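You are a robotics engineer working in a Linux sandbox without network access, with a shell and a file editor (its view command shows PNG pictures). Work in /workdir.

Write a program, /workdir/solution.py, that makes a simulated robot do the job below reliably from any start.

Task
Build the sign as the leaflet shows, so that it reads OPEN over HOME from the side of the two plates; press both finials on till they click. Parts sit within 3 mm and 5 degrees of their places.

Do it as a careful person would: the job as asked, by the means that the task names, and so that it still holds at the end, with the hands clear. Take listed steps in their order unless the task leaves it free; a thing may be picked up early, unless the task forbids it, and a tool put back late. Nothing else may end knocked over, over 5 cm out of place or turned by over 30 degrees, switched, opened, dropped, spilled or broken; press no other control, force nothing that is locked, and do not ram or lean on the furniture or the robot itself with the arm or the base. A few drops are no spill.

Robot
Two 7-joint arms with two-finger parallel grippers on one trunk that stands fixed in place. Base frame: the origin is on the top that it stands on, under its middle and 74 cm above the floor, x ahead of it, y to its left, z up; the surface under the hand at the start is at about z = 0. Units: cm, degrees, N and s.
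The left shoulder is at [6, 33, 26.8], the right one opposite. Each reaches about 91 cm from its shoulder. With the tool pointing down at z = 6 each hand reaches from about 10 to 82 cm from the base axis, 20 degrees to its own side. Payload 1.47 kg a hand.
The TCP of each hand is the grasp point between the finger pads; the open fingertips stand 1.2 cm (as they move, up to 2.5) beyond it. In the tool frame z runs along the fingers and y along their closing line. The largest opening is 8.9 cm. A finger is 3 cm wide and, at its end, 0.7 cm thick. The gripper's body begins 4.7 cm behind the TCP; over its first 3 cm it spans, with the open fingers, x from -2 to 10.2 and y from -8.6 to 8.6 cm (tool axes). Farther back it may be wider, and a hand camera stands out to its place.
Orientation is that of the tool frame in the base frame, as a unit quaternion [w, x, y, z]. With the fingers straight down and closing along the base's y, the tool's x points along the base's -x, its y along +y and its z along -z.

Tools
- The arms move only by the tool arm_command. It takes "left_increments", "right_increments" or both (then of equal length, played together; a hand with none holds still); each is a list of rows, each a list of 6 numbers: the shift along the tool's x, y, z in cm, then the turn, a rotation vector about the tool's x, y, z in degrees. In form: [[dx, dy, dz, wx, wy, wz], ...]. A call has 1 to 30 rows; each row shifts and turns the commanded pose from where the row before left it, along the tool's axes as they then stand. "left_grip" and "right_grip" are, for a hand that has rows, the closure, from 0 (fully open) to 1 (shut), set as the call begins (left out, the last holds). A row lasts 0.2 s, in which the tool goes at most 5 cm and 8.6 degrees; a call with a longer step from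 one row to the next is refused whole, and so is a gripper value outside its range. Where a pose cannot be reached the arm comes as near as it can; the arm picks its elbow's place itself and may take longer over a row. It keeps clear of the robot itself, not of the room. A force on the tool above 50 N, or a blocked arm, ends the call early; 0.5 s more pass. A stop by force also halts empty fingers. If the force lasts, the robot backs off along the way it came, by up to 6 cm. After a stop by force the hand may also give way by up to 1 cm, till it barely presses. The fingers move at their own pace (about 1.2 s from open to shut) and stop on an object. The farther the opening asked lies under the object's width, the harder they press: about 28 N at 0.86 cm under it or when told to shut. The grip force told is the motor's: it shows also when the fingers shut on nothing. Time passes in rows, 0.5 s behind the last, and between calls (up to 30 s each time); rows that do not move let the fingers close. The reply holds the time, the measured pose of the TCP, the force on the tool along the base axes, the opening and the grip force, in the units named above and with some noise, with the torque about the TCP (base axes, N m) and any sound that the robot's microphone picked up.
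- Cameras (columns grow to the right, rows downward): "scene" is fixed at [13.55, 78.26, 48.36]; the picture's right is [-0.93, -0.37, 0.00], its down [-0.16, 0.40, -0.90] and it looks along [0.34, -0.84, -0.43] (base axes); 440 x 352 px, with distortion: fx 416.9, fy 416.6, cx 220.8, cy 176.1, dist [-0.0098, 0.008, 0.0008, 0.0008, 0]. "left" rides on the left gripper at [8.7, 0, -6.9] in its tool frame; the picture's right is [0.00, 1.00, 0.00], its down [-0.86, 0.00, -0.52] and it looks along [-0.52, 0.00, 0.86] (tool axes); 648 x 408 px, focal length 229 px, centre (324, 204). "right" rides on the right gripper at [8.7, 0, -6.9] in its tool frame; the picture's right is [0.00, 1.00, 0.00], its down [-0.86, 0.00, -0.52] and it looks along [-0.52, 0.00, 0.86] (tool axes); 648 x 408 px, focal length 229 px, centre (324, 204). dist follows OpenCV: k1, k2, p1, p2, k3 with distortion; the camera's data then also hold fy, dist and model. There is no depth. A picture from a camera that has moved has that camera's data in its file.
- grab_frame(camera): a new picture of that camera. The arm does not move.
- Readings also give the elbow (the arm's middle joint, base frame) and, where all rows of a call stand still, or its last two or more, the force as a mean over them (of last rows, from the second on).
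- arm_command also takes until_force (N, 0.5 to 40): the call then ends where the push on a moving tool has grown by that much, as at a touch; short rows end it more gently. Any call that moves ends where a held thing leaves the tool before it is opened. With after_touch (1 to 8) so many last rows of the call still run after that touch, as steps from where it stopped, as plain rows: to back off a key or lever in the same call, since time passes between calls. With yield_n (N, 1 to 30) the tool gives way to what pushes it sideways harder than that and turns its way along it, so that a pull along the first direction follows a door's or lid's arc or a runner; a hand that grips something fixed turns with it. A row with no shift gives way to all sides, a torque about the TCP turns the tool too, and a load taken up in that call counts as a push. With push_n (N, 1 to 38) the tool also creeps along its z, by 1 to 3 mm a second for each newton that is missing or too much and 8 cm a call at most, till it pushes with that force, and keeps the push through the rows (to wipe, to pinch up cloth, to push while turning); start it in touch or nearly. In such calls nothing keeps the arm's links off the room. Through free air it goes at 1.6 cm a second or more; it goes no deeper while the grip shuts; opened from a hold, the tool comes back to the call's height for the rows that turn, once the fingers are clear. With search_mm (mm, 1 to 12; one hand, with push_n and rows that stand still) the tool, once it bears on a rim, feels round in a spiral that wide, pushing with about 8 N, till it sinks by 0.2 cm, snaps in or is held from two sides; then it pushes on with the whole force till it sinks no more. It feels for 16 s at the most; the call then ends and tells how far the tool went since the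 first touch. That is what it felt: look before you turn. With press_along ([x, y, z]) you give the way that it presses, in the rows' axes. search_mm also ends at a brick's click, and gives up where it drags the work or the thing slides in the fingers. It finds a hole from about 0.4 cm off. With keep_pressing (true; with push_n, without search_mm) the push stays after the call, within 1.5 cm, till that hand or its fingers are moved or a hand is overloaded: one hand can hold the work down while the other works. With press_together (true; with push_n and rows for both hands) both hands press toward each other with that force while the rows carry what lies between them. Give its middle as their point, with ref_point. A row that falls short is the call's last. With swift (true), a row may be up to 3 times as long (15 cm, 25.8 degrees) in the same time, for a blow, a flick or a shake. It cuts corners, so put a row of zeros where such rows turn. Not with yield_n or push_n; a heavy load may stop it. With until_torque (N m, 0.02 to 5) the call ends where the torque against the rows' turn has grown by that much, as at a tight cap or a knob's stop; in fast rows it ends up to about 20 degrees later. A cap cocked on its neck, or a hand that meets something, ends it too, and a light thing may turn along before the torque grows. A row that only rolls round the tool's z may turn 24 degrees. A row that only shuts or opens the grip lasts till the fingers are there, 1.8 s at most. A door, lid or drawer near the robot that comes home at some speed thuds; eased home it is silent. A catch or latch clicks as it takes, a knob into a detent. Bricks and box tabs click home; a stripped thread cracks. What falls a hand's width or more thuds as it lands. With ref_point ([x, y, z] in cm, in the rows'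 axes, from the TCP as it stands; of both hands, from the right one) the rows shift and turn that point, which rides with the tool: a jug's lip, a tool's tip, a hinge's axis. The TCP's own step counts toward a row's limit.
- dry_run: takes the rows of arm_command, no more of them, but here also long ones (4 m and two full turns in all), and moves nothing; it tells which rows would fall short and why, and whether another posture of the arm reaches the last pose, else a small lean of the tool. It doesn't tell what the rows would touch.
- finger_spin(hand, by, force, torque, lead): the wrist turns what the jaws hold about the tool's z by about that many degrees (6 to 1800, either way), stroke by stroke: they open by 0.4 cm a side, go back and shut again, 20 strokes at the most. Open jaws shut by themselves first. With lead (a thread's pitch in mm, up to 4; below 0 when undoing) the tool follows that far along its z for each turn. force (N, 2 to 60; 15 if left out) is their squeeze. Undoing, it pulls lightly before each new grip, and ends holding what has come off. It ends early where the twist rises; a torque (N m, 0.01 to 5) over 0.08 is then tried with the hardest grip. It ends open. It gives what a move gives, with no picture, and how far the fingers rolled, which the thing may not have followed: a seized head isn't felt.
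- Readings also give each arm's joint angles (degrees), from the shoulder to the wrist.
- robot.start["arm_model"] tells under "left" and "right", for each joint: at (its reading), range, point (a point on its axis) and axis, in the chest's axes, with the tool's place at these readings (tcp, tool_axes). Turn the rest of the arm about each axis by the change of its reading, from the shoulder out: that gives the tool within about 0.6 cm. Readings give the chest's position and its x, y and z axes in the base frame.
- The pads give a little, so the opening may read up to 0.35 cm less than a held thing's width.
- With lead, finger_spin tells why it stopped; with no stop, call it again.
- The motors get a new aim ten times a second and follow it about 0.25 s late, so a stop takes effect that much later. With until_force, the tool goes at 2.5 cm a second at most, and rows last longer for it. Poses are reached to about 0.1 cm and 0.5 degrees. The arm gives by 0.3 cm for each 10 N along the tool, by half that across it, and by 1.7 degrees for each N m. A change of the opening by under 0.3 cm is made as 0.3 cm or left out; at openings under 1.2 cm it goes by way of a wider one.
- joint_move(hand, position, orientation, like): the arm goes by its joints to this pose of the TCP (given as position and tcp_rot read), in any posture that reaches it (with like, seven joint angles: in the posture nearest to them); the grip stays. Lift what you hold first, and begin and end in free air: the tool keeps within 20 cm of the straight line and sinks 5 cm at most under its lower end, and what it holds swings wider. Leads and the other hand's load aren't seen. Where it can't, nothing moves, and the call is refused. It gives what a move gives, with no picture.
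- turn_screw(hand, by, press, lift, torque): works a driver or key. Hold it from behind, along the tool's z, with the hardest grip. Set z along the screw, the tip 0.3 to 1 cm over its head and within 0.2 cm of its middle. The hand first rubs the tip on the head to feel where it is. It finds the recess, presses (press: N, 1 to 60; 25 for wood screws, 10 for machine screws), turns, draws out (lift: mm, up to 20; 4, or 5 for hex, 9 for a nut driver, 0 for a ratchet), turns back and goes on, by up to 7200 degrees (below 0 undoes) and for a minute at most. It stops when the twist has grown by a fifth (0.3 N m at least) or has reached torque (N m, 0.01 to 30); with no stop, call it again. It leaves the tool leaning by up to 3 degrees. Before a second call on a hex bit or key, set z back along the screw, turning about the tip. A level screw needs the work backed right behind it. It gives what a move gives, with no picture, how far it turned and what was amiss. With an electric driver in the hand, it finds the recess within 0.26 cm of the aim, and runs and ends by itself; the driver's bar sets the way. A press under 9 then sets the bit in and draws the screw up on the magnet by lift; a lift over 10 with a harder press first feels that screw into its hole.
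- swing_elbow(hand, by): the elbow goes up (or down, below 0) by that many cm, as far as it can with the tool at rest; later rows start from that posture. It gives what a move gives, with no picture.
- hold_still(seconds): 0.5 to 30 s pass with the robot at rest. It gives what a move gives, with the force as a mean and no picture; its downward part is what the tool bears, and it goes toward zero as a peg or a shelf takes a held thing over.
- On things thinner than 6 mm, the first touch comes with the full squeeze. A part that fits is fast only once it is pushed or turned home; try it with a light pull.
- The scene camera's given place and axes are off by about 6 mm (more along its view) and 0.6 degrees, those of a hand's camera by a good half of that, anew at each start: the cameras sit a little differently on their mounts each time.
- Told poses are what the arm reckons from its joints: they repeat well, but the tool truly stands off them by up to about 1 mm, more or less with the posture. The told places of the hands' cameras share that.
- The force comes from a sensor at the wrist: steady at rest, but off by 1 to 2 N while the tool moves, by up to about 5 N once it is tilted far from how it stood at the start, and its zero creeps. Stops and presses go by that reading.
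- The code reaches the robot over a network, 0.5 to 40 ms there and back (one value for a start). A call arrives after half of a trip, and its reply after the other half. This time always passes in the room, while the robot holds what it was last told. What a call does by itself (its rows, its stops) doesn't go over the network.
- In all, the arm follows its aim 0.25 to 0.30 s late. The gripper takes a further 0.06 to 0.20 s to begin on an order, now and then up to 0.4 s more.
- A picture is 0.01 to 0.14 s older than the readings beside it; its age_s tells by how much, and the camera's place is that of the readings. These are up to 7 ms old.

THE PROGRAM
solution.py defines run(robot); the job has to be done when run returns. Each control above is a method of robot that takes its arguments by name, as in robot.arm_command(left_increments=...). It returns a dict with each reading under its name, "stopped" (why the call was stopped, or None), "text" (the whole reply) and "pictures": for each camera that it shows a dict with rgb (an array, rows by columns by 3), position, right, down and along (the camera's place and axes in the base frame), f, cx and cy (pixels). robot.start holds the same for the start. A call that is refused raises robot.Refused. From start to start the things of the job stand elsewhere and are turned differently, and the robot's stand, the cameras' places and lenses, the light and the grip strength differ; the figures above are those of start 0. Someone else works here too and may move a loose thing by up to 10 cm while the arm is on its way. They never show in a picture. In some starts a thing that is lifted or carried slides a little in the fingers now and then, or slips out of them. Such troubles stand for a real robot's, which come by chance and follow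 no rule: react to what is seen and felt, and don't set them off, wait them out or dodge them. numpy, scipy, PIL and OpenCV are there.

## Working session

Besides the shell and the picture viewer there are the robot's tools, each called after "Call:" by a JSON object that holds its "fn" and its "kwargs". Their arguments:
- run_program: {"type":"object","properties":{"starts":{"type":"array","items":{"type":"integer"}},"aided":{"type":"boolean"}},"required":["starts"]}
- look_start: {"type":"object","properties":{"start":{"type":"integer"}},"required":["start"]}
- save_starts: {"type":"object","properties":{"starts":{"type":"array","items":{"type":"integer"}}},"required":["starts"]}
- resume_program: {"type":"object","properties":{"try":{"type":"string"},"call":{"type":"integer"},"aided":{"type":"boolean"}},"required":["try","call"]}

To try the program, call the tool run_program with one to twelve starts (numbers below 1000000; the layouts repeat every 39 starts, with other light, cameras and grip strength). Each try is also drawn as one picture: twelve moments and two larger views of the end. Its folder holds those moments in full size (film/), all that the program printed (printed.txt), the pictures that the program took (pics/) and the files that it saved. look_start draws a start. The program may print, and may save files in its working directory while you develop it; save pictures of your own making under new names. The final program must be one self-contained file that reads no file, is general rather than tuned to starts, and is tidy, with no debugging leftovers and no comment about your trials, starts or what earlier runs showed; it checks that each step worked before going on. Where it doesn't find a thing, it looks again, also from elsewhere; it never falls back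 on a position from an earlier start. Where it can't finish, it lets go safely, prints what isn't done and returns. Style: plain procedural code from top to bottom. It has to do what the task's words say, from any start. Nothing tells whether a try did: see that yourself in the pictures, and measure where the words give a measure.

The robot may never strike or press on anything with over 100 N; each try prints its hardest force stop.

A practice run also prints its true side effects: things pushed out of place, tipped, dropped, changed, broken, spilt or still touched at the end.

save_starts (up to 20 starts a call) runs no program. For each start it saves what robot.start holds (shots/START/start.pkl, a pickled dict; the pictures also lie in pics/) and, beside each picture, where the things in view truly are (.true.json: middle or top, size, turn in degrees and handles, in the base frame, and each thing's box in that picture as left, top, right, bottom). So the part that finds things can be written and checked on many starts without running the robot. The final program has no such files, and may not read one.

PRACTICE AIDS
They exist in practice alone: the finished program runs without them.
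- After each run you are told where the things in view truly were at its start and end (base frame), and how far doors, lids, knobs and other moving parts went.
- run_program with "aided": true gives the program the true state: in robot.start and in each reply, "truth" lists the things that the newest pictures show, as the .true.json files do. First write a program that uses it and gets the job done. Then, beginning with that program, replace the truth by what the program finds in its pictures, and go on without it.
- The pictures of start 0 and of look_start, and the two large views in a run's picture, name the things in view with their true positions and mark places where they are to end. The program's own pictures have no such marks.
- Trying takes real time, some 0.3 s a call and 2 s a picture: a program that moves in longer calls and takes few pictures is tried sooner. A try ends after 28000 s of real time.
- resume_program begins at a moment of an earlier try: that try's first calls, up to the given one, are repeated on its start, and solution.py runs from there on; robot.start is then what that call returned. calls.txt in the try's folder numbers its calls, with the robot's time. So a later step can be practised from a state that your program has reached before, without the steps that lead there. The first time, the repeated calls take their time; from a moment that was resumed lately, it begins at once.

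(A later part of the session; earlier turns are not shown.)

```bash
cd /workdir; cat src/e_arm.py src/f_move.py
```

```text
# ---------------------------------------------------------------- arm kinematics

def other(hand):
    return HANDS[1 - HANDS.index(hand)]


def joints(hand):
    return np.array(state["reading"][hand + "_joint angles"], float)


def tool(hand):
    w, x, y, z = state["reading"][hand + "_tcp_rot"]
    T = shift(*state["reading"][hand + "_position"])
    T[:3, :3] = Rotation.from_quat([x, y, z, w]).as_matrix()
    return moved(T, state["bias"][hand])


def gap_of(hand):
    return state["reading"][hand + "_finger_gap"]


def chain(hand, q):
    """Joint points, joint axes and tool poses for rows of joint angles."""
    model = state["arm_model"][hand]
    angles = np.radians(np.atleast_2d(q) - model["at"])
    R, t = np.tile(np.eye(3), (len(angles), 1, 1)), np.tile(state["chest"], (len(angles), 1))
    points, axes = [], []
    for angle, axis, point in zip(angles.T, unit(np.array(model["axis"])), np.array(model["point"])):
        points.append(R @ point + t)
        axes.append(R @ axis)
        K = np.cross(np.eye(3), axis)
        R = R @ (np.eye(3) + np.sin(angle)[:, None, None] * K + (1 - np.cos(angle))[:, None, None] * (K @ K))
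        t = points[-1] - R @ point
    T = np.tile(np.eye(4), (len(angles), 1, 1))
    T[:, :3, :3], T[:, :3, 3] = R @ np.array(model["tool_axes"]).T, R @ model["tcp"] + t
    return np.stack(points, 1), np.stack(axes, 1), T


def converge(hand, goals, q, free=(1, 1, 1, 1, 1, 1, 1), rounds=14):
    """Damped least squares from q to the goal poses; gives the angles and which arrived."""
    q = np.array(np.atleast_2d(q), float)
    for _ in range(rounds):
        points, axes, T = chain(hand, q)
        miss = goals[..., :3, :3] @ T[:, :3, :3].transpose(0, 2, 1)
        spin = np.stack([miss[:, 2, 1] - miss[:, 1, 2], miss[:, 0, 2] - miss[:, 2, 0],
                         miss[:, 1, 0] - miss[:, 0, 1]], 1) / 2
        angle = np.arctan2(length(spin), (np.trace(miss, axis1=1, axis2=2) - 1) / 2)
        error = np.c_[(goals[..., :3, 3] - T[:, :3, 3]) / 30, unit(spin) * angle[:, None]]
        J = np.concatenate([np.cross(axes, T[:, None, :3, 3] - points) / 30, axes], 2) * np.array(free)[:, None]
        step = (J @ np.linalg.solve(J.transpose(0, 2, 1) @ J + 2e-3 * np.eye(6), error[..., None]))[..., 0]
        q += np.degrees(step * np.minimum(1, 0.5 / (abs(step).max(1, keepdims=True) + 1e-9)))
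    return q, length(error) < 2e-3


def awkwardness(hand, q):
    """A cost of postures: low with the elbow up and the joints far from their ends."""
    low, high = np.array(state["arm_model"][hand]["range"]).T
    room = np.minimum(q - low, high - q)
    cost = (abs(q[:, 2]) / 60 + abs(q[:, 4]) / 200 + np.clip(1 - room / 22, 0, 1).sum(1) * 2
            + np.clip(1 - abs(q[:, 5]) / 20, 0, 1) + np.clip(-q[:, 1] - 60, 0, 99) / 15)
    return np.where((room > (8, 8, 8, 5, 8, 8, 9)).all(1), cost, np.inf)


def postures(hand, goals):
    """For each goal pose, several postures that reach it and their costs (inf where none does)."""
    offset = goals[:, :3, 3] - state["chest"] - state["arm_model"][hand]["point"][0]
    base = heading(offset.T) * state["arm_model"][hand]["axis"][0][2]
    seeds = np.array([(-swivel, -10, swivel, 125, wrist, 60, 0) for swivel in (0, -30, 30)
                      for wrist in (0, -75, 75)], float)
    q = np.tile(seeds, (len(goals), 1))
    q[:, 0] += np.repeat(base, len(seeds))
    goals = np.repeat(goals, len(seeds), 0)
    q, arrived = converge(hand, goals, q, (1, 1, 0, 1, 1, 1, 1), 26)
    q[:, 6] = (q[:, 6] + 180) % 360 - 180
    cost = np.where(arrived, awkwardness(hand, q), np.inf)
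    return q.reshape(-1, len(seeds), 7), cost.reshape(-1, len(seeds))


# ---------------------------------------------------------------- clearance
# An obstacle is a box with rounded edges: (pose of its middle, half sizes, radius).

def block(frame, xs, ys, zs, radius=0.0):
    low, high = np.array([xs, ys, zs], float).T
    return frame @ shift(*(low + high) / 2), (high - low) / 2, radius


TABLE = block(np.eye(4), (-100, 200), (-200, 200), (-50, 0))


def distances(points, obstacles):
    """From each point to the nearest obstacle."""
    nearest = np.full(points.shape[:-1], 30.0)
    flat = points.reshape(-1, 3)
    low, high = flat.min(0), flat.max(0)
    for pose, half, radius in obstacles:
        centre, extent = pose[:3, 3], abs(pose[:3, :3]) @ half + radius + 12
        if (centre + extent > low).all() and (centre - extent < high).all():
            d = abs((flat - centre) @ pose[:3, :3]) - half
            beyond = np.maximum(d, 0)
            d = np.sqrt(np.einsum("ij,ij->i", beyond, beyond)) + np.minimum(np.maximum(np.maximum(
                d[:, 0], d[:, 1]), d[:, 2]), 0)
            nearest = np.minimum(nearest, d.reshape(nearest.shape) - radius)
    return nearest


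def fill(hulls, spacing):
    """Points that span convex pieces."""
    points = list(hulls)
    for hull in hulls:
        a, b = (hull[i] for i in np.triu_indices(len(hull), 1))
        steps = np.linspace(0, 1, int(length(a - b).max() / spacing) + 2)[:, None, None]
        points.append((a + steps * (b - a)).reshape(-1, 3))
    points = np.concatenate(points)
    return points[np.unique(np.round(points / spacing * 1.2), axis=0, return_index=True)[1]]


@lru_cache(None)
def hand_points(gap):
    """Points of the whole hand in tool axes, and the room that each should keep."""
    body, *fingers = gripper_hulls(gap)
    near = np.r_[np.concatenate(fingers), fill(fingers, 0.9)]
    far = [body, np.r_[corners((-3, 3), (-5, 5), (-9,)), corners((-3.5, 3.5), (-4, 4), (-15,))],
           corners((-5.6, -3), (-1.8, 1.8), (-8.1, -11.9)), corners((7.3, 10.4), (-1.4, 1.4), (-6.5, -9.7)),
           np.array([(3.5, 0, -12.5), (8, 0, -9.5)])]
    far = np.r_[np.concatenate(far), fill(far, 1.8)]
    points = np.r_[near, far]
    return points, np.interp(-points[:, 2], (2, 5, 7), (0.0, 0.1, 0.5))


def arm_balls(hand, q):
    """Middles and radii of balls that cover the arm from the shoulder to the flange."""
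    points, axes, T = chain(hand, q)
    shoulder, upper, elbow, wrist, flange = (points[:, j] for j in (0, 2, 3, 4, 6))
    side, back = axes[:, 1], -T[:, :3, 2]
    balls = [(shoulder, 5.5), (shoulder + 6.5 * side, 5.5), (0.7 * shoulder + 0.3 * upper + 6 * side, 5.5),
             (0.5 * shoulder + 0.5 * upper + 2 * side, 5.5), (0.25 * shoulder + 0.75 * upper, 5.5), (elbow, 9)]
    balls += [(elbow + k * (wrist - elbow), radius) for k, radius in ((0.3, 7.5), (0.55, 6), (0.8, 6), (1, 6))]
    balls += [(flange + k * back, 4.3) for k in (10, 6, 2)]
    return np.stack([middle for middle, _ in balls], 1), np.array([radius for _, radius in balls])


def robot_obstacles():
    """The camera mast between the arms, and the arms' columns."""
    origin = np.eye(4)
    found = [block(origin, (-1.5, 1.5), (-1.5, 1.5), (0, 5.5), 3), block(origin, (-11, 8.5), (-2.8, 2.8), (8, 12)),
             block(shift(z=10) @ turn(y=-12), (-2, 2), (-1.8, 1.8), (0, 70))]
    for hand in HANDS:
        foot = shift(*state["arm_model"][hand]["point"][0][:2])
        found += [block(foot, (0, 0), (0, 0), (0, 24), 4.7), block(foot, (-4.6, 4.6), (-4.6, 4.6), (0, 0), 1.2),
                  block(foot, (-8.5, -4), (-2.5, 2.5), (2, 6))]
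    return found


def idle_obstacles(hand, q):
    middles, radii = arm_balls(hand, q)
    T = chain(hand, q)[2][0]
    return ([(shift(*middle), np.zeros(3), radius) for middle, radius in zip(middles[0], radii)]
            + [block(T, (-5.6, 10.4), (-8.6, 8.6), (-15, 2.5))])


def reserved_for(hand, alone=False):
    """The wide berth that the robot gives to the hand's own column and to the other arm."""
    column = block(shift(*state["arm_model"][hand]["point"][0][:2]), (0, 0), (0, 0), (12, 24), 9.0)
    idle = idle_obstacles(other(hand), PARK if alone else joints(other(hand)))
    return [column] + [(pose, half, radius + (9 if i < 2 else 4)) for i, (pose, half, radius) in enumerate(idle)]


def room_obstacles():
    """The leaflet, the wall behind it, and the space left to other people's things on both sides."""
    leaflet, (right, left) = state["leaflet"], state["sides"]
    if leaflet is None:
        return [block(np.eye(4), (20, 150), (-150, 150), (0, 26))]
    square = shift(*leaflet[:2, 3])
    return [block(leaflet @ turn(x=-LEAFLET_LEAN), (-21.3, 21.3), (-0.3, 12), (-8, LEAFLET_FACE)),
            block(square, (21, 60), (-150, 150), (0, 150)),
            block(square, (-40, 21), (-150, right), (0, 17)), block(square, (-12, 21), (-150, -64), (0, 36)),
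            block(square, (-29, 21), (left, 150), (0, 7.5)), block(square, (-32, 21), (70, 150), (0, 30)),
            block(square, (0, 21), (51, 150), (0, 38))]


def part_obstacles(kind, pose):
    width, depth, height = SIZE[kind]
    if kind == "finial":
        return [block(pose, (0, 0), (0, 0), (1.0, BALL[2]), BALL_RADIUS + 0.1)]
    if kind in GLYPHS:
        return [block(pose, (-2.2, 2.2), (-0.9, 0.9), (0, FOOT)), block(pose, (-2.1, 2.1), (-0.7, 0.7), (0, height))]
    return [block(pose, (-width / 2, width / 2), (-depth / 2, depth / 2), (0, height))]


def obstacles_for(hand, but=None, alone=False):
    """All that this hand has to keep clear of, save the table and the part but."""
    found = room_obstacles() + robot_obstacles()
    found += idle_obstacles(other(hand), PARK if alone else joints(other(hand)))
    for part in state["parts"]:
        if part is not but and part["pose"] is not None:
            found += part_obstacles(part["kind"], part["pose"])
    return found


@lru_cache(None)
def part_points(kind):
    width, depth, height = SIZE[kind]
    return fill([corners((-width / 2, width / 2), (-depth / 2, depth / 2), (0, height))], 1.2)


def placed(poses, points):
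    return points @ poses[:, :3, :3].transpose(0, 2, 1) + poses[:, None, :3, 3]


def hand_room(poses, gap, obstacles):
    points, margins = hand_points(round(gap, 1))
    return (distances(placed(poses, points), obstacles) - margins).min(1)


def arm_room(hand, q, gap, obstacles):
    """The least room of the arm's links to the obstacles, and of the hand to its own upper arm."""
    middles, radii = arm_balls(hand, q)
    room = (distances(middles[:, 4:], obstacles) - radii[4:]).min(1)
    points = placed(chain(hand, q)[2], hand_points(round(gap, 1))[0][::5])
    points = np.concatenate([points, middles[:, 9:]], 1)
    own = length(points[:, :, None] - middles[:, None, :4]) - radii[:4]
    own[:, -4:] -= radii[9:, None]
    return np.minimum(room, own.min((1, 2)))



def berth(hand, q, gap, reserved):
    """How far postures keep out of the reserved space."""
    middles, radii = arm_balls(hand, q)
    return np.minimum(hand_room(chain(hand, q)[2], gap, reserved),
                      (distances(middles[:, 6:], reserved[1:]) - radii[6:]).min(1))


def doubt(hand, q, gap):
    """A cost of postures that the robot may refuse, or near those that it didn't get to."""
    cost = 1.5 * np.clip(1 - berth(hand, q, gap, reserved_for(hand, alone=True)), 0, None)
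    for which, posture in state["missed"]:
        cost += 20 * (which == hand) * (abs(q - posture).max(1) < 12)
    return cost

# ---------------------------------------------------------------- moving

PARK = np.array([-50.0, -35, 0, 120, 0, 95, -40])
FULL_GAP = 8.88


def call(control, **arguments):
    state["reading"] = getattr(state["robot"], control)(**arguments)
    state["clicks"] += any(sound in str(state["reading"].get("heard")) for sound in ("snap", "click"))
    return state["reading"]


def closure(gap):
    return float(np.interp(gap, (0, 1.81, 3.59, 5.27, FULL_GAP), (1, 0.8, 0.6, 0.4, 0)))


def rows_between(start, end, step, swing=8.0):
    """Rows that lead the tool along the straight line from one pose to another."""
    way, spin = end[:3, 3] - start[:3, 3], rotvec(inv(start) @ end)
    n = max(1, int(np.ceil(max(length(way) / step, length(spin) / swing))))
    return [[*map(float, (start @ turn(*spin * i / n))[:3, :3].T @ way / n), *map(float, spin / n)]
            for i in range(n)]


def play(hand, rows, gap=None, **options):
    """Plays rows; tells whether they all ran."""
    if gap is not None:
        options[hand + "_grip"] = closure(gap)
    for i in range(0, len(rows), 30):
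        if call("arm_command", **{hand + "_increments": rows[i:i + 30]}, **options)["stopped"]:
            return False
    return True


def near(a, b, distance, angle):
    return length(a[:3, 3] - b[:3, 3]) < distance and length(rotvec(inv(a) @ b)) < angle


def glide(hand, goal, step=3.0, gap=None, **options):
    """Moves the tool straight to a pose; tells whether it got there. Rows count from the pose
    that was last commanded, where that is known."""
    aimed = moved(state["aimed"][hand], state["bias"][hand])
    ran = play(hand, rows_between(aimed if near(aimed, tool(hand), 0.15, 0.7) else tool(hand), goal, step), gap, **options)
    state["aimed"][hand] = moved(goal if ran else tool(hand), -state["bias"][hand])
    return ran and near(tool(hand), goal, 0.5, 2.5)


def set_gap(hand, gap):
    if abs(gap_of(hand) - gap) > 0.2:
        play(hand, [[0.0] * 6], gap)


def room_at(hand, q, obstacles):
    """The room, up to 3 cm, that the arm and its load have in these postures."""
    poses, gap, load = chain(hand, q)[2], gap_of(hand), state["load"]
    room = np.minimum(arm_room(hand, q, gap, obstacles), 3.0)
    close = distances(placed(poses, hand_points(round(gap, 1))[0][::12]), obstacles).min(1) < 7
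    if close.any():
        room[close] = np.minimum(room[close], hand_room(poses[close], gap, obstacles))
    if load and load["hand"] == hand:
        room = np.minimum(room, distances(placed(poses @ load["pose"], part_points(load["kind"])), obstacles).min(1))
    return room


def risk(hand, a, b, obstacles):
    """A cost of the straight line in joint space between two postures: inf where something is in the way."""
    count = int(abs(b - a)[:6].max() / 1.8 + abs(b - a)[6] / 8) + 4
    shares = np.sin(np.linspace(0, np.pi / 2, count)) ** 2
    q, gone = a + np.outer(shares, b - a), shares * abs(b - a)[:6].max()
    room = room_at(hand, q, obstacles)
    if room.min() < min(0.3, room[0] - 0.05, room[-1] - 0.05):
        return np.inf
    spare = berth(hand, q[np.r_[0:count:3, -1]], gap_of(hand), reserved_for(hand))
    wanted = np.minimum(np.minimum(room[0] + gone / 10, room[-1] + (gone[-1] - gone) / 10), 2.8)
    return 8 * max(0, (wanted - room).max() - 0.3) + 3 * max(0, min(0, spare[0], spare[-1]) - spare.min() - 0.5)


def stepping_stones(hand, ends, obstacles):
    """Free postures above and on the robot's side of two others, and some high up between them."""
    stones = []
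    for q, pose in zip(ends, chain(hand, ends)[2]):
        inward = unit((state["arm_model"][hand]["point"][0] - pose[:3, 3]) * (1, 1, 0))
        shifts = [max(height - pose[2, 3], 5) * UP + way * inward for height in (22, 29, 37) for way in (0, 10, 20)]
        shifts += [6 * UP, 3 * UP - 7 * pose[:3, 2]]
        found, arrived = converge(hand, np.array([moved(pose, by) for by in shifts]), np.tile(q, (len(shifts), 1)))
        stones += [*found[arrived], np.r_[q[0], PARK[1:6], q[6]], np.r_[q[0], -10, 0, 115, 0, 75, q[6]]]
    pairs = np.array(stones)[state["dice"].integers(len(stones), size=(2, 16))]
    stones = np.r_[stones, pairs.mean(0) + state["dice"].normal(size=(16, 7)) * (15, 15, 10, 20, 20, 25, 40)]
    return stones[np.isfinite(awkwardness(hand, stones)) & (room_at(hand, stones, obstacles) > 2)
                  & (berth(hand, stones, gap_of(hand), reserved_for(hand)) > -1)]


def route(hand, end, refused):
    """The best postures by which to go to another, or None. Ways are checked as they are needed."""
    obstacles, ends = obstacles_for(hand) + [TABLE], np.array([joints(hand), end])
    stones = np.r_[ends, stepping_stones(hand, ends, obstacles)]
    costs = (abs(stones[:, None] - stones) / (45, 45, 45, 45, 60, 60, 90)).max(2) + 0.3
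    heights = np.minimum(chain(hand, stones)[2][:, 2, 3], 30)
    costs *= 1 + (30 - np.minimum(heights[:, None], heights)) / 15
    checked = np.zeros(costs.shape, bool)
    for posture in refused:
        costs[0, abs(stones - posture).max(1) < 12] = np.inf
    while True:
        total, before = shortest_path(np.where(checked | (checked.sum() < 150), costs, np.inf), indices=0,
                                      return_predecessors=True)
        if not np.isfinite(total[1]):
            return None
        path = [1]
        while path[0]:
            path.insert(0, before[path[0]])
        unchecked = [(a, b) for a, b in zip(path, path[1:]) if not checked[a, b]]
        if not unchecked:
            return stones[path[1:]]
        for a, b in unchecked:
            extra = risk(hand, stones[a], stones[b], obstacles)
            costs[a, b], checked[a, b] = costs[a, b] + extra, True
            if extra > 1:
                break


def legs(hand, a, b):
    """Cuts a line in joint space into legs along which the tool goes fairly straight."""
    path = chain(hand, np.linspace(a, b, 11))[2][:, :3, 3]
    chord = np.linspace(path[0], path[-1], 11)
    if length(path - chord).max() < 14 and path[:, 2].min() > min(path[0, 2], path[-1, 2]) - 3.5:
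        return [b] if abs(b - a).max() > 0.5 else []
    return legs(hand, a, (a + b) / 2) + legs(hand, (a + b) / 2, b)


def follow(hand, q):
    """Goes to a posture along the straight line in joint space; tells whether nothing stopped it."""
    for leg in legs(hand, joints(hand), q):
        state["aimed"][hand] = pose = chain(hand, leg)[2][0]
        x, y, z, w = Rotation.from_matrix(pose[:3, :3]).as_quat().tolist()
        if call("joint_move", hand=hand, position=pose[:3, 3].tolist(), orientation=[w, x, y, z],
                like=leg.tolist())["stopped"]:
            return False
    return True


def travel(hand, q):
    """Takes the arm to a posture through free air; tells whether it arrived."""
    if not state["load"] and room_at(hand, joints(hand)[None], obstacles_for(hand) + [TABLE])[0] < 0.5:
        withdraw(hand)
    refused = []
    while len(refused) < 4 and (stones := route(hand, q, refused)) is not None:
        try:
            for stone in stones:
                if not follow(hand, stone):
                    return False
            return True
        except state["robot"].Refused:
            refused.append(stone)
    state["missed"].append((hand, q))
    return False


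def parked(hand):
    return abs(joints(hand) - PARK)[:6].max() < 10


def park(hand):
    return parked(hand) or travel(hand, np.r_[PARK[:6], joints(hand)[6]])


def go_to(hand, q, gap):
    """Parks the other arm and takes this one to a posture, with its fingers at this opening."""
    if not park(other(hand)):
        return False
    set_gap(hand, gap)
    return travel(hand, q)


def withdraw(hand, distance=7.0):
    """Draws the hand out from among the parts by the freest straight way."""
    start, obstacles, choices = tool(hand), obstacles_for(hand) + [TABLE], []
    for share in np.linspace(0, 1, 5):
        out = unit(share * UP - (1 - share) * start[:3, 2]) * distance
        poses = np.array([moved(start, k * out) for k in (0.1, 0.2, 0.35, 0.5, 0.75, 1)])
        q, arrived = converge(hand, poses, np.tile(joints(hand), (len(poses), 1)))
        room = np.minimum(hand_room(poses, gap_of(hand), obstacles), arm_room(hand, q, gap_of(hand), obstacles))
        choices.append((min(room.min(), 0.3) * 10 + room[-1] - 5 * (~arrived).sum(), poses[-1]))
    return glide(hand, max(choices, key=lambda choice: choice[0])[1], 1.5)


def look(hand):
    view = make_view(hand, state["robot"].grab_frame(camera=hand)["pictures"][hand], gap_of(hand))
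    state["bias"][hand] = state["bias"][hand] + view["tool"][:3, 3] - tool(hand)[:3, 3]
    return view


def viewpoint(point, azimuth, height, lean, turns):
    """The hand and posture from which a camera best sees a point from about this side."""
    options = np.array([(a, b, c) for a in turns for b in (0, 15, 30) for c in (0, 7, 14)], float)
    goals = np.array([shift(*point) @ turn(z=azimuth + a) @ turn(y=-lean - b) @ shift(z=height + c) @ DOWN
                      for a, b, c in options])
    penalties = np.c_[abs((options[:, 0] + 90) % 180 - 90), options[:, 1:]] @ (1 / 40, 1 / 20, 1 / 7)
    best = None, None, np.inf
    for hand in HANDS:
        obstacles = obstacles_for(hand, alone=True)
        blocking = [box for box in obstacles if distances(point[None], [box])[0] > 0.2]
        blocked = hidden((goals @ MOUNT)[:, :3, 3], point, blocking)
        room = np.where(hand_room(goals, FULL_GAP, obstacles + [TABLE]) > 2, 0, np.inf)
        q, cost = postures(hand, goals)
        q, cost = q.reshape(-1, 7), (cost + (penalties + 3 * blocked + room)[:, None]).ravel()
        q, cost = q[np.argsort(cost)[:60]], np.sort(cost)[:60]
        cost += np.where(arm_room(hand, q, FULL_GAP, obstacles + [TABLE]) > 2, 0, np.inf)
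        cost += doubt(hand, q, FULL_GAP) + 0.5 * ((hand == "left") != (point[1] > 0))
        if cost.min() < best[2]:
            best = hand, q[cost.argmin()], cost.min()
    return best[:2]


def visit(viewpoints):
    """Takes a picture from each of the viewpoints that can be reached."""
    views = []
    for hand in sorted(HANDS, key=parked):
        stops = [q for which, q in viewpoints if which == hand]
        while stops:
            if go_to(hand, stops.pop(np.argmin([abs(q - joints(hand)).max() for q in stops])), FULL_GAP):
                views.append(look(hand))
    return views
```

```bash
cd /workdir; cat src/g_plan.py src/h_look.py
```

```text
# ---------------------------------------------------------------- planning

SLOT_DEPTH = 1.6
JAW_PLAY, RELEASE_PLAY = 1.4, 0.6
HARD_GRIP, HARD_CARRY = 8, 11


def holds(kind):
    """Ways to hold a part: closing axis, spot, width, how far the fingers reach down it, cost."""
    if kind in GLYPHS:
        return [(1, (0, 0, 5), GLYPH_THICKNESS, 3.2, 0), (0, (0, 0, 5), 4.1, 3.6, 4)]
    if kind == "post":
        return [(1, (0, 0, z), 1.8, 2.5, abs(z - 6) / 5) for z in (4.5, 6, 7.8)]
    if kind == "finial":
        return [(1, BALL, 2 * BALL_RADIUS, 2.5, 0)]
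    if kind == "rail":
        return [(1, (x, 0, 1.1), 3.4, 1.8, abs(x) / 4) for x in (0, -6.2, 6.2)]
    side = SIZE[kind][0] / 2 - 2
    return [(1, (x, 0, 2), 1.6, 1.1, abs(x) / 3) for x in (0, -side, side)]


def grips_for(kind, pose):
    """Tool poses that grip a part where it rests, with their widths and costs."""
    found = []
    top = apply(pose, part_points(kind))[:, 2].max()
    for axis, spot, width, depth, cost in holds(kind):
        if abs(pose[2, axis]) > 0.3:
            continue
        low = max(0.25, top - depth)
        level = shift(*apply(pose, spot)[:2], low) @ turn(z=heading(pose[:3, axis]) - 90)
        for lean in (0, 15, -15, 30, -30, 45, -45, 60, -60):
            side = np.sign(lean or 1) * 1.55
            corner = level @ shift(x=side * (1 - abs(lean) / 45)) @ turn(y=lean) @ shift(x=-side, z=fingertip(width))
            found += [(corner @ DOWN @ turn(z=flip), width, cost + (lean / 35) ** 2) for flip in (0, 180)]
    return [np.array(column) for column in zip(*found)]


def approaches(hand, poses, outs, gaps, obstacles, loads=None):
    """For tool poses and the shifts that lead away from them: the postures at the outer ends
    and their costs. loads holds the points of what is carried along the way."""
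    shifts = np.tile(np.eye(4), (len(poses), 1, 1))
    room = np.full(len(poses), 30.0)
    for share in (0, 0.1, 0.3, 0.6, 1):
        shifts[:, :3, 3] = share * outs
        for gap in np.unique(gaps):
            chosen = (gaps == gap) & (room > 0.1)
            if chosen.any():
                room[chosen] = np.minimum(room[chosen], hand_room((shifts @ poses)[chosen], gap, obstacles))
        if loads is not None:
            room = np.minimum(room, distances(loads + share * outs[:, None], obstacles).min(1) + 0.3)
    points, margins = hand_points(2.0)
    room = np.minimum(room, placed(poses, points[margins > 0.4])[..., 2].min(1) - 1)
    best, costs, clear = np.zeros((len(poses), 7)), np.full(len(poses), np.inf), np.flatnonzero(room > 0.1)
    if len(clear):
        q, cost = postures(hand, poses[clear])
        index, seed = np.nonzero(np.isfinite(cost))
        if len(index):
            q, cost, index = q[index, seed], cost[index, seed], clear[index]
            outer, arrived = converge(hand, (shifts @ poses)[index], q)
            arm = np.minimum(*(arm_room(hand, each, 3.0, obstacles + [TABLE]) for each in (q, outer)))
            cost = np.maximum(cost, awkwardness(hand, outer)) + np.where(arrived & (arm > 1), 0, np.inf)
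            cost += np.clip(1 - arm / 4, 0, 1) * 2 + np.clip(1 - room[index], 0, 1) * 4
            cost += np.maximum(doubt(hand, q, 3.0), doubt(hand, outer, 3.0))
            for i in np.argsort(-cost):
                best[index[i]], costs[index[i]] = outer[i], cost[i]
    return best, costs


def pick_options(hand, part):
    """All grips of a part that this hand can take."""
    kind, pose = part["kind"], part["pose"]
    poses, widths, costs = (np.concatenate([column] * 2) for column in grips_for(kind, pose))
    outs = np.tile(UP * 8, (len(poses), 1))
    outs[len(poses) // 2:] = -poses[len(poses) // 2:, :3, 2] * 8 + UP
    costs[len(poses) // 2:] += 0.3
    load = np.tile(apply(pose, part_points(kind)), (len(poses), 1, 1))
    q, cost = approaches(hand, poses, outs, widths + JAW_PLAY, obstacles_for(hand, part, alone=True), load)
    options = [{"hand": hand, "grip": inv(pose) @ poses[i], "width": widths[i], "out": outs[i], "posture": q[i],
                "cost": costs[i] + cost[i]} for i in np.flatnonzero(np.isfinite(cost))]
    return sorted(options, key=lambda option: option["cost"])


def put_options(hand, part, grips, widths, goals, rise):
    """For each grip the best of the goal poses: its index, the posture above it and a cost."""
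    poses = (goals[None] @ grips[:, None]).reshape(-1, 4, 4)
    q, cost = approaches(hand, poses, np.tile(UP * rise, (len(poses), 1)),
                         np.repeat(widths, len(goals)) + RELEASE_PLAY, obstacles_for(hand, part, alone=True))
    cost = cost.reshape(len(grips), -1)
    best = np.arange(len(grips)), cost.argmin(1)
    return best[1], q.reshape(len(grips), -1, 7)[best], cost[best]


def turned_alike(kind, pose):
    count = SYMMETRY.get(kind, 1)
    return np.array([pose @ turn(z=360 * i / count) for i in range(count)])


def lean_cost(poses):
    return (np.degrees(np.arccos(np.clip(-poses[..., 2, 2], -1, 1))) / 40) ** 2


def plan_carry(part, goals, rise):
    """The best hand and grip to take a part to one of the goal poses, or None."""
    best = None
    for hand in HANDS if len(goals) else ():
        options = pick_options(hand, part)
        for option in options:
            option["cost"] += lean_cost(goals[0] @ option["grip"]) + 0.4 * parked(hand)
        options.sort(key=lambda option: option["cost"])
        for i in range(0, len(options), 8):
            batch = options[i:i + 8]
            if best and batch[0]["cost"] + 0.5 > best["cost"]:
                break
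            _, _, costs = put_options(hand, part, np.array([option["grip"] for option in batch]),
                                      np.array([option["width"] for option in batch]), goals, rise)
            for option, cost in zip(batch, costs):
                option["cost"] += cost
                if np.isfinite(cost) and (best is None or option["cost"] < best["cost"]):
                    best = option
    return best


def open_places(part):
    """Poses in which a part can be put down in the open, away from the sign."""
    plinth = state["parts"][0]["pose"]
    cells = np.dstack([GROUND, np.full(GROUND.shape[:2], 1.5)])[::4, ::4].reshape(-1, 3)
    offsets = cells - state["leaflet"][:3, 3]
    cells = cells[(cells[:, 0] > 14) & (offsets[:, 0] < -4) & (offsets[:, 1] > -28) & (offsets[:, 1] < 40)]
    room = distances(cells, obstacles_for("left", part, alone=True)) - max(SIZE[part["kind"]]) / 2
    room = np.minimum(room, distances(cells, [block(plinth, (-17.5, 17.5), (-5.6, 40), (0, 3))]) - 4)
    worth, places = np.minimum(room, 6) - length(cells - plinth[:3, 3]) / 30, []
    while len(places) < 8 * 12 and room[worth.argmax()] > 0.5 and np.isfinite(worth.max()):
        cell = cells[worth.argmax()]
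        places += [shift(*cell[:2]) @ turn(z=yaw) @ usual_rest(part["kind"]) for yaw in range(0, 360, 30)]
        worth[length(cells - cell) < 9] = -np.inf
    return np.array(places).reshape(-1, 4, 4)


def stopovers(part, goals, rise):
    """The places on the table from which a part is best carried on to one of the goal poses."""
    places, rest = open_places(part), usual_rest(part["kind"])
    grips, widths, costs = grips_for(part["kind"], rest)
    grips, onward = inv(rest) @ grips, np.full(len(places), np.inf)
    costs = costs + lean_cost(goals[0] @ grips)
    likely = np.argsort(costs)[:14]
    for hand in HANDS if len(places) else ():
        totals = costs[likely] + put_options(hand, part, grips[likely], widths[likely], goals, rise)[2]
        for total, i in sorted(zip(totals, likely))[:2]:
            if np.isfinite(total):
                _, picks = approaches(hand, places @ grips[i], np.tile(UP * 8, (len(places), 1)),
                                      np.full(len(places), widths[i] + JAW_PLAY), obstacles_for(hand, part, alone=True))
                onward = np.minimum(onward, total + picks)
    best = np.argsort(onward)[:24]
    return places[best[onward[best] < onward.min(initial=99) + 3]]


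def pick_cost(part, among):
    """The cost of the best grip of a part, if only these other parts were there."""
    parts, state["parts"] = state["parts"], among
    cost = min([option["cost"] for hand in HANDS for option in pick_options(hand, part)], default=np.inf)
    state["parts"] = parts
    return cost


def shut_in_by(kind, pose):
    """The loose parts that would be hard to take once a part of this kind stands at this pose."""
    sign = state["parts"][:1] + state["seated"]
    return [part for part in loose() if distances(part["pose"][:3, 3], part_obstacles(kind, pose)) < 20
            and pick_cost(part, sign + [{"kind": kind, "pose": pose}]) > max(HARD_GRIP, pick_cost(part, sign) + 1)]


def loose():
    return [part for part in state["parts"][1:] if part["pose"] is not None and "seat" not in part]


# ---------------------------------------------------------------- looking round

# Places over the table, from the plinth, and the ways in which the camera faces there.
STATIONS = ((12, 32, 180), (12, 26, 60), (-2, 40, 110), (-16, 32, 160), (-14, 16, -110), (8, 8, 130),
            (-18, -4, 180), (10, -4, -60), (12, -26, -130), (-2, -30, -70), (-16, -24, -160), (-16, -8, -70))
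GROUPS = (["rail"], ["day"], ["time"], ["post"], ["finial"], list(GLYPHS))


def best_plinth(views):
    finds = [find for spot in likely_spots(votes(views, "wood", 3.0), "plinth", np.eye(4), 3)
             for find in search("plinth", spot, np.eye(4), views, 2.0, 0.4) if find["match"][1] > 0.45]
    return max(finds, key=lambda find: find["match"][0])["pose"] if finds else None


def find_plinth():
    """Finds the plinth and the leaflet behind it, from the start or else from high above."""
    views = [make_view(hand, state["reading"]["pictures"][hand], gap_of(hand)) for hand in HANDS]
    for y in (0, -35, 30, None):
        pose = best_plinth(views)
        if pose is not None:
            leaflet, share = find_leaflet(views, pose)
            if share > 0.35:
                state["parts"][0]["pose"], state["leaflet"] = pose, leaflet
                return True
        if y is not None:
            views += visit([viewpoint(np.array([32.0, y, 0]), 0, 32, 0, (0, -30, 30))])
    return False


def tour(stations, middle, height):
    return visit([viewpoint(middle * (1, 1, 0) + (x, y, 0), azimuth, height, 0, (0, -30, 30))
                  for x, y, azimuth in stations])


def face_on(kind, pose):
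    return viewpoint(middle_of(kind, pose)[:3, 3], heading(pose[:3, 1]), 13, 15, (0, -25, 25, 180, 155, 205))


def lost():
    return [part for part in state["parts"] if part["pose"] is None]


def identify(views, fallen):
    """Finds the lost parts in these views; letters that are in doubt get a look at their faces."""
    for kinds in GROUPS:
        parts = [part for part in lost() if part["kind"] in kinds]
        if parts:
            rests = rests_of(parts[0]["kind"]) if fallen else [usual_rest(parts[0]["kind"])]
            locate(parts, views, rests)
            doubtful = [part for part in parts if part["kind"] in GLYPHS and part["pose"] is not None and not part["sure"]]
            if doubtful:
                views += visit([face_on(part["kind"], part["pose"]) for part in doubtful])
                for part in doubtful:
                    part["pose"] = None
                locate([part for part in lost() if part["kind"] in kinds], views, rests)
    for part in loose():
        y = middle_of(part["kind"], part["pose"])[1, 3] - state["leaflet"][1, 3]
        state["sides"] = min(state["sides"][0], y - 7), max(state["sides"][1], y + 5)
    return not lost()


def look_all_over(views, fallen):
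    """Tours the table, from other sides each time, till all parts are found."""
    for turn_by, nearer in ((0, 0), (100, 8), (-100, 3)):
        stations = [(x - nearer, y, azimuth + turn_by) for x, y, azimuth in STATIONS]
        views += tour(stations, state["parts"][0]["pose"][:3, 3], 26)
        if not state["calibrated"] and {view["hand"] for view in views} == set(HANDS):
            calibrate(views, state["parts"][0])
            state["calibrated"] = True
        if identify(views, fallen):
            return True
    return False


def find_again(parts, spot, fallen):
    """Looks for parts that aren't where they were: first round that spot, then all over."""
    for part in parts:
        part["pose"] = None
    views = tour([(0, 0, azimuth) for azimuth in (0, 90, 180, 270)], spot, 22)
    return identify(views, fallen) or look_all_over(views, True)


def rests_of(kind):
    """The ways in which a part can come to lie."""
    turns = [turn(y=90), np.eye(4)] if kind == "post" else [turn(y=85), np.eye(4)] if kind == "finial" else [
        np.eye(4), turn(x=90), turn(x=-90)]
    return [resting(kind, rotation) for rotation in turns]


# ---------------------------------------------------------------- watching parts

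IN_HAND = np.array([0.2, 0.03, 0.1, 0.3, 1.5, 0.3])
SLID = np.array([0.6, 0.03, 0.6, 0.3, 8.0, 0.3])
SIGN_PLAY = np.array([0.3, 0.3, 0.15, 0.15, 0.15, 0.6])
SEAT_PLAY = np.array([0.08, 0.08, 0.3, 2.0, 2.0, 1.0])
ANYHOW = np.array([0.6, 0.6, 0.6, 10.0, 10.0, 6.0])


def cover_for(part):
    """What may hide a part's edges."""
    return [box for each in state["parts"] if each is not part and each["pose"] is not None
            for box in part_obstacles(each["kind"], each["pose"])]


def best_slide(models, view, axes, span):
    """The shift along two axes that best lays models (kind, pose, cover) on a view's edges."""
    slides = np.mgrid[-10:11, -10:11].reshape(2, -1).T / 10
    found = sum(agreement(view, kind, pose, "coarse", slides * span, cover, axes)[0] for kind, pose, cover in models)
    return shift(*slides[np.argmax(found * (1 - 0.15 * length(slides)))] * span @ axes)


def refit(part, view):
    """The best pose of a loose part near its known one, and how well the view bears it out."""
    kind, cover = part["kind"], cover_for(part)
    pose = best_slide([(kind, part["pose"], cover)], view, np.eye(3)[:2], 1.0) @ part["pose"]
    pose = refine(kind, pose, [view], ON_TABLE / (3, 3, 1, 1, 1, 2), middle_of(kind, pose), cover=cover)
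    return pose, match(kind, pose, [view], cover)[1] / LEAST_MATCH[COLOUR[kind]]


def still_there(part, view):
    """Refines a loose part's pose in a close view; tells whether it shows there."""
    pose, borne_out = refit(part, view)
    there = borne_out > 1 and tint(part["kind"], pose, [view]) > 0.4
    if there:
        part["pose"] = pose
    return there


def vanished(part, view):
    """Whether a view shows well that a loose part isn't in its place."""
    kind, pose = part["kind"], part["pose"]
    whole = len(outline(kind, apply(inv(pose), camera_of(view)[:3, 3]))[0])
    shown = in_sight(view, *project(view, seen_outline(view, kind, pose, cover_for(part))[0])).sum()
    return length(pose[:3, 3] - view["tool"][:3, 3]) < 22 and shown > 0.7 * whole and refit(part, view)[1] < 0.6


def see_held(view):
    """Notes where the held part is in the hand. It may have slid or swung between the pads."""
    load = state["load"]
    kind, expected = load["kind"], view["tool"] @ load["pose"]
    pads, cover = view["tool"] @ shift(z=1.5), cover_for(None)
    pose = refine(kind, expected, [view], IN_HAND, pads, cover=cover)
    slides, tried = np.mgrid[-2:2.01:0.2, -2:2.01:0.2].reshape(2, -1).T, []
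    for angle in np.arange(-8, 9) * 26 / max(SIZE[kind]):
        swung = pads @ turn(y=angle) @ inv(pads) @ expected
        found, sought = agreement(view, kind, swung, "coarse", slides, cover, pads[:3, [0, 2]].T)
        tried.append((found.max() - 0.15 * sought, moved(swung, pads[:3, [0, 2]] @ slides[found.argmax()])))
    rival = refine(kind, max(tried, key=lambda entry: entry[0])[1], [view], SLID, pads, cover=cover)
    (evidence, share), (rival_evidence, rival_share) = (match(kind, each, [view], cover) for each in (pose, rival))
    if rival_share > share + 0.08 and rival_evidence > evidence + 25:
        pose = rival
    elif near(pose, expected, 0.12, 1.2):
        pose = moved(pose @ turn(*rotvec(inv(pose) @ expected) / 2), (expected - pose)[:3, 3] / 2)
    load["pose"] = inv(view["tool"]) @ pose


def moved_models(models, motion):
    return [(kind, motion @ pose, [(motion @ middle, half, radius) for middle, half, radius in cover])
            for kind, pose, cover in models]


def see_sign(view, cover):
    """How the plinth and all that sits on it stand off their known places in this view, or None."""
    plinth = state["parts"][0]
    models = [(part["kind"], part["pose"], cover + cover_for(part)) for part in [plinth] + state["seated"]]
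    slid = best_slide(models, view, view["told"][:3, :2].T, 0.6)
    motion = fit_together(moved_models(models, slid), [view], SIGN_PLAY, slid @ plinth["pose"], (4, 3, 2, 2, 1.5)) @ slid
    found, sought = np.sum([np.hstack(agreement(view, kind, pose, "fine", cover=boxes))
                            for kind, pose, boxes in moved_models(models, motion)], 0)
    state["dbg"] = found, sought
    return motion if found > 0.35 * sought else None


def see_base(base, view, cover):
    """The pose of the plinth or the rail as this view shows it, or None. Their places are noted."""
    motion = see_sign(view, cover)
    if motion is None:
        return None
    plinth = state["parts"][0]
    shown, pose = motion @ plinth["pose"], motion @ base["pose"]
    if base is not plinth:
        pose = refine(base["kind"], pose, [view], np.array([0.1, 0.1, 0.03, 0.1, 0.1, 0.3]), reaches=(3, 2, 1.5),
                      cover=cover + cover_for(base))
        base["seat"] = levelled(inv(shown) @ pose, base["seat"][2, 3])
    move_sign(levelled(shown, 0))
    return pose


def levelled(pose, height):
    return shift(*pose[:2, 3], height) @ turn(z=heading(pose[:3, 0]))


def move_sign(pose):
    state["parts"][0]["pose"] = pose
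    for part in state["seated"]:
        part["pose"] = part["base"]["pose"] @ part["seat"]


def find_sign(views):
    """Finds the plinth anew; tells whether it shows."""
    pose = best_plinth(views) if views else None
    if pose is not None:
        move_sign(pose)
    return pose is not None


def sits(part, base, seat, view):
    """Whether a view shows a part in its seat."""
    kind, cover = part["kind"], cover_for(part)
    shown = see_base(base, view, [])
    if shown is None:
        return False
    pose = refine(kind, shown @ seat, [view], SEAT_PLAY, cover=cover)
    share = match(kind, pose, [view], cover)[1]
    state["dbg"] = share, inv(shown @ seat) @ pose
    return share > LEAST_MATCH[COLOUR[kind]] and near(pose, shown @ seat, 0.28, 4.5)
```

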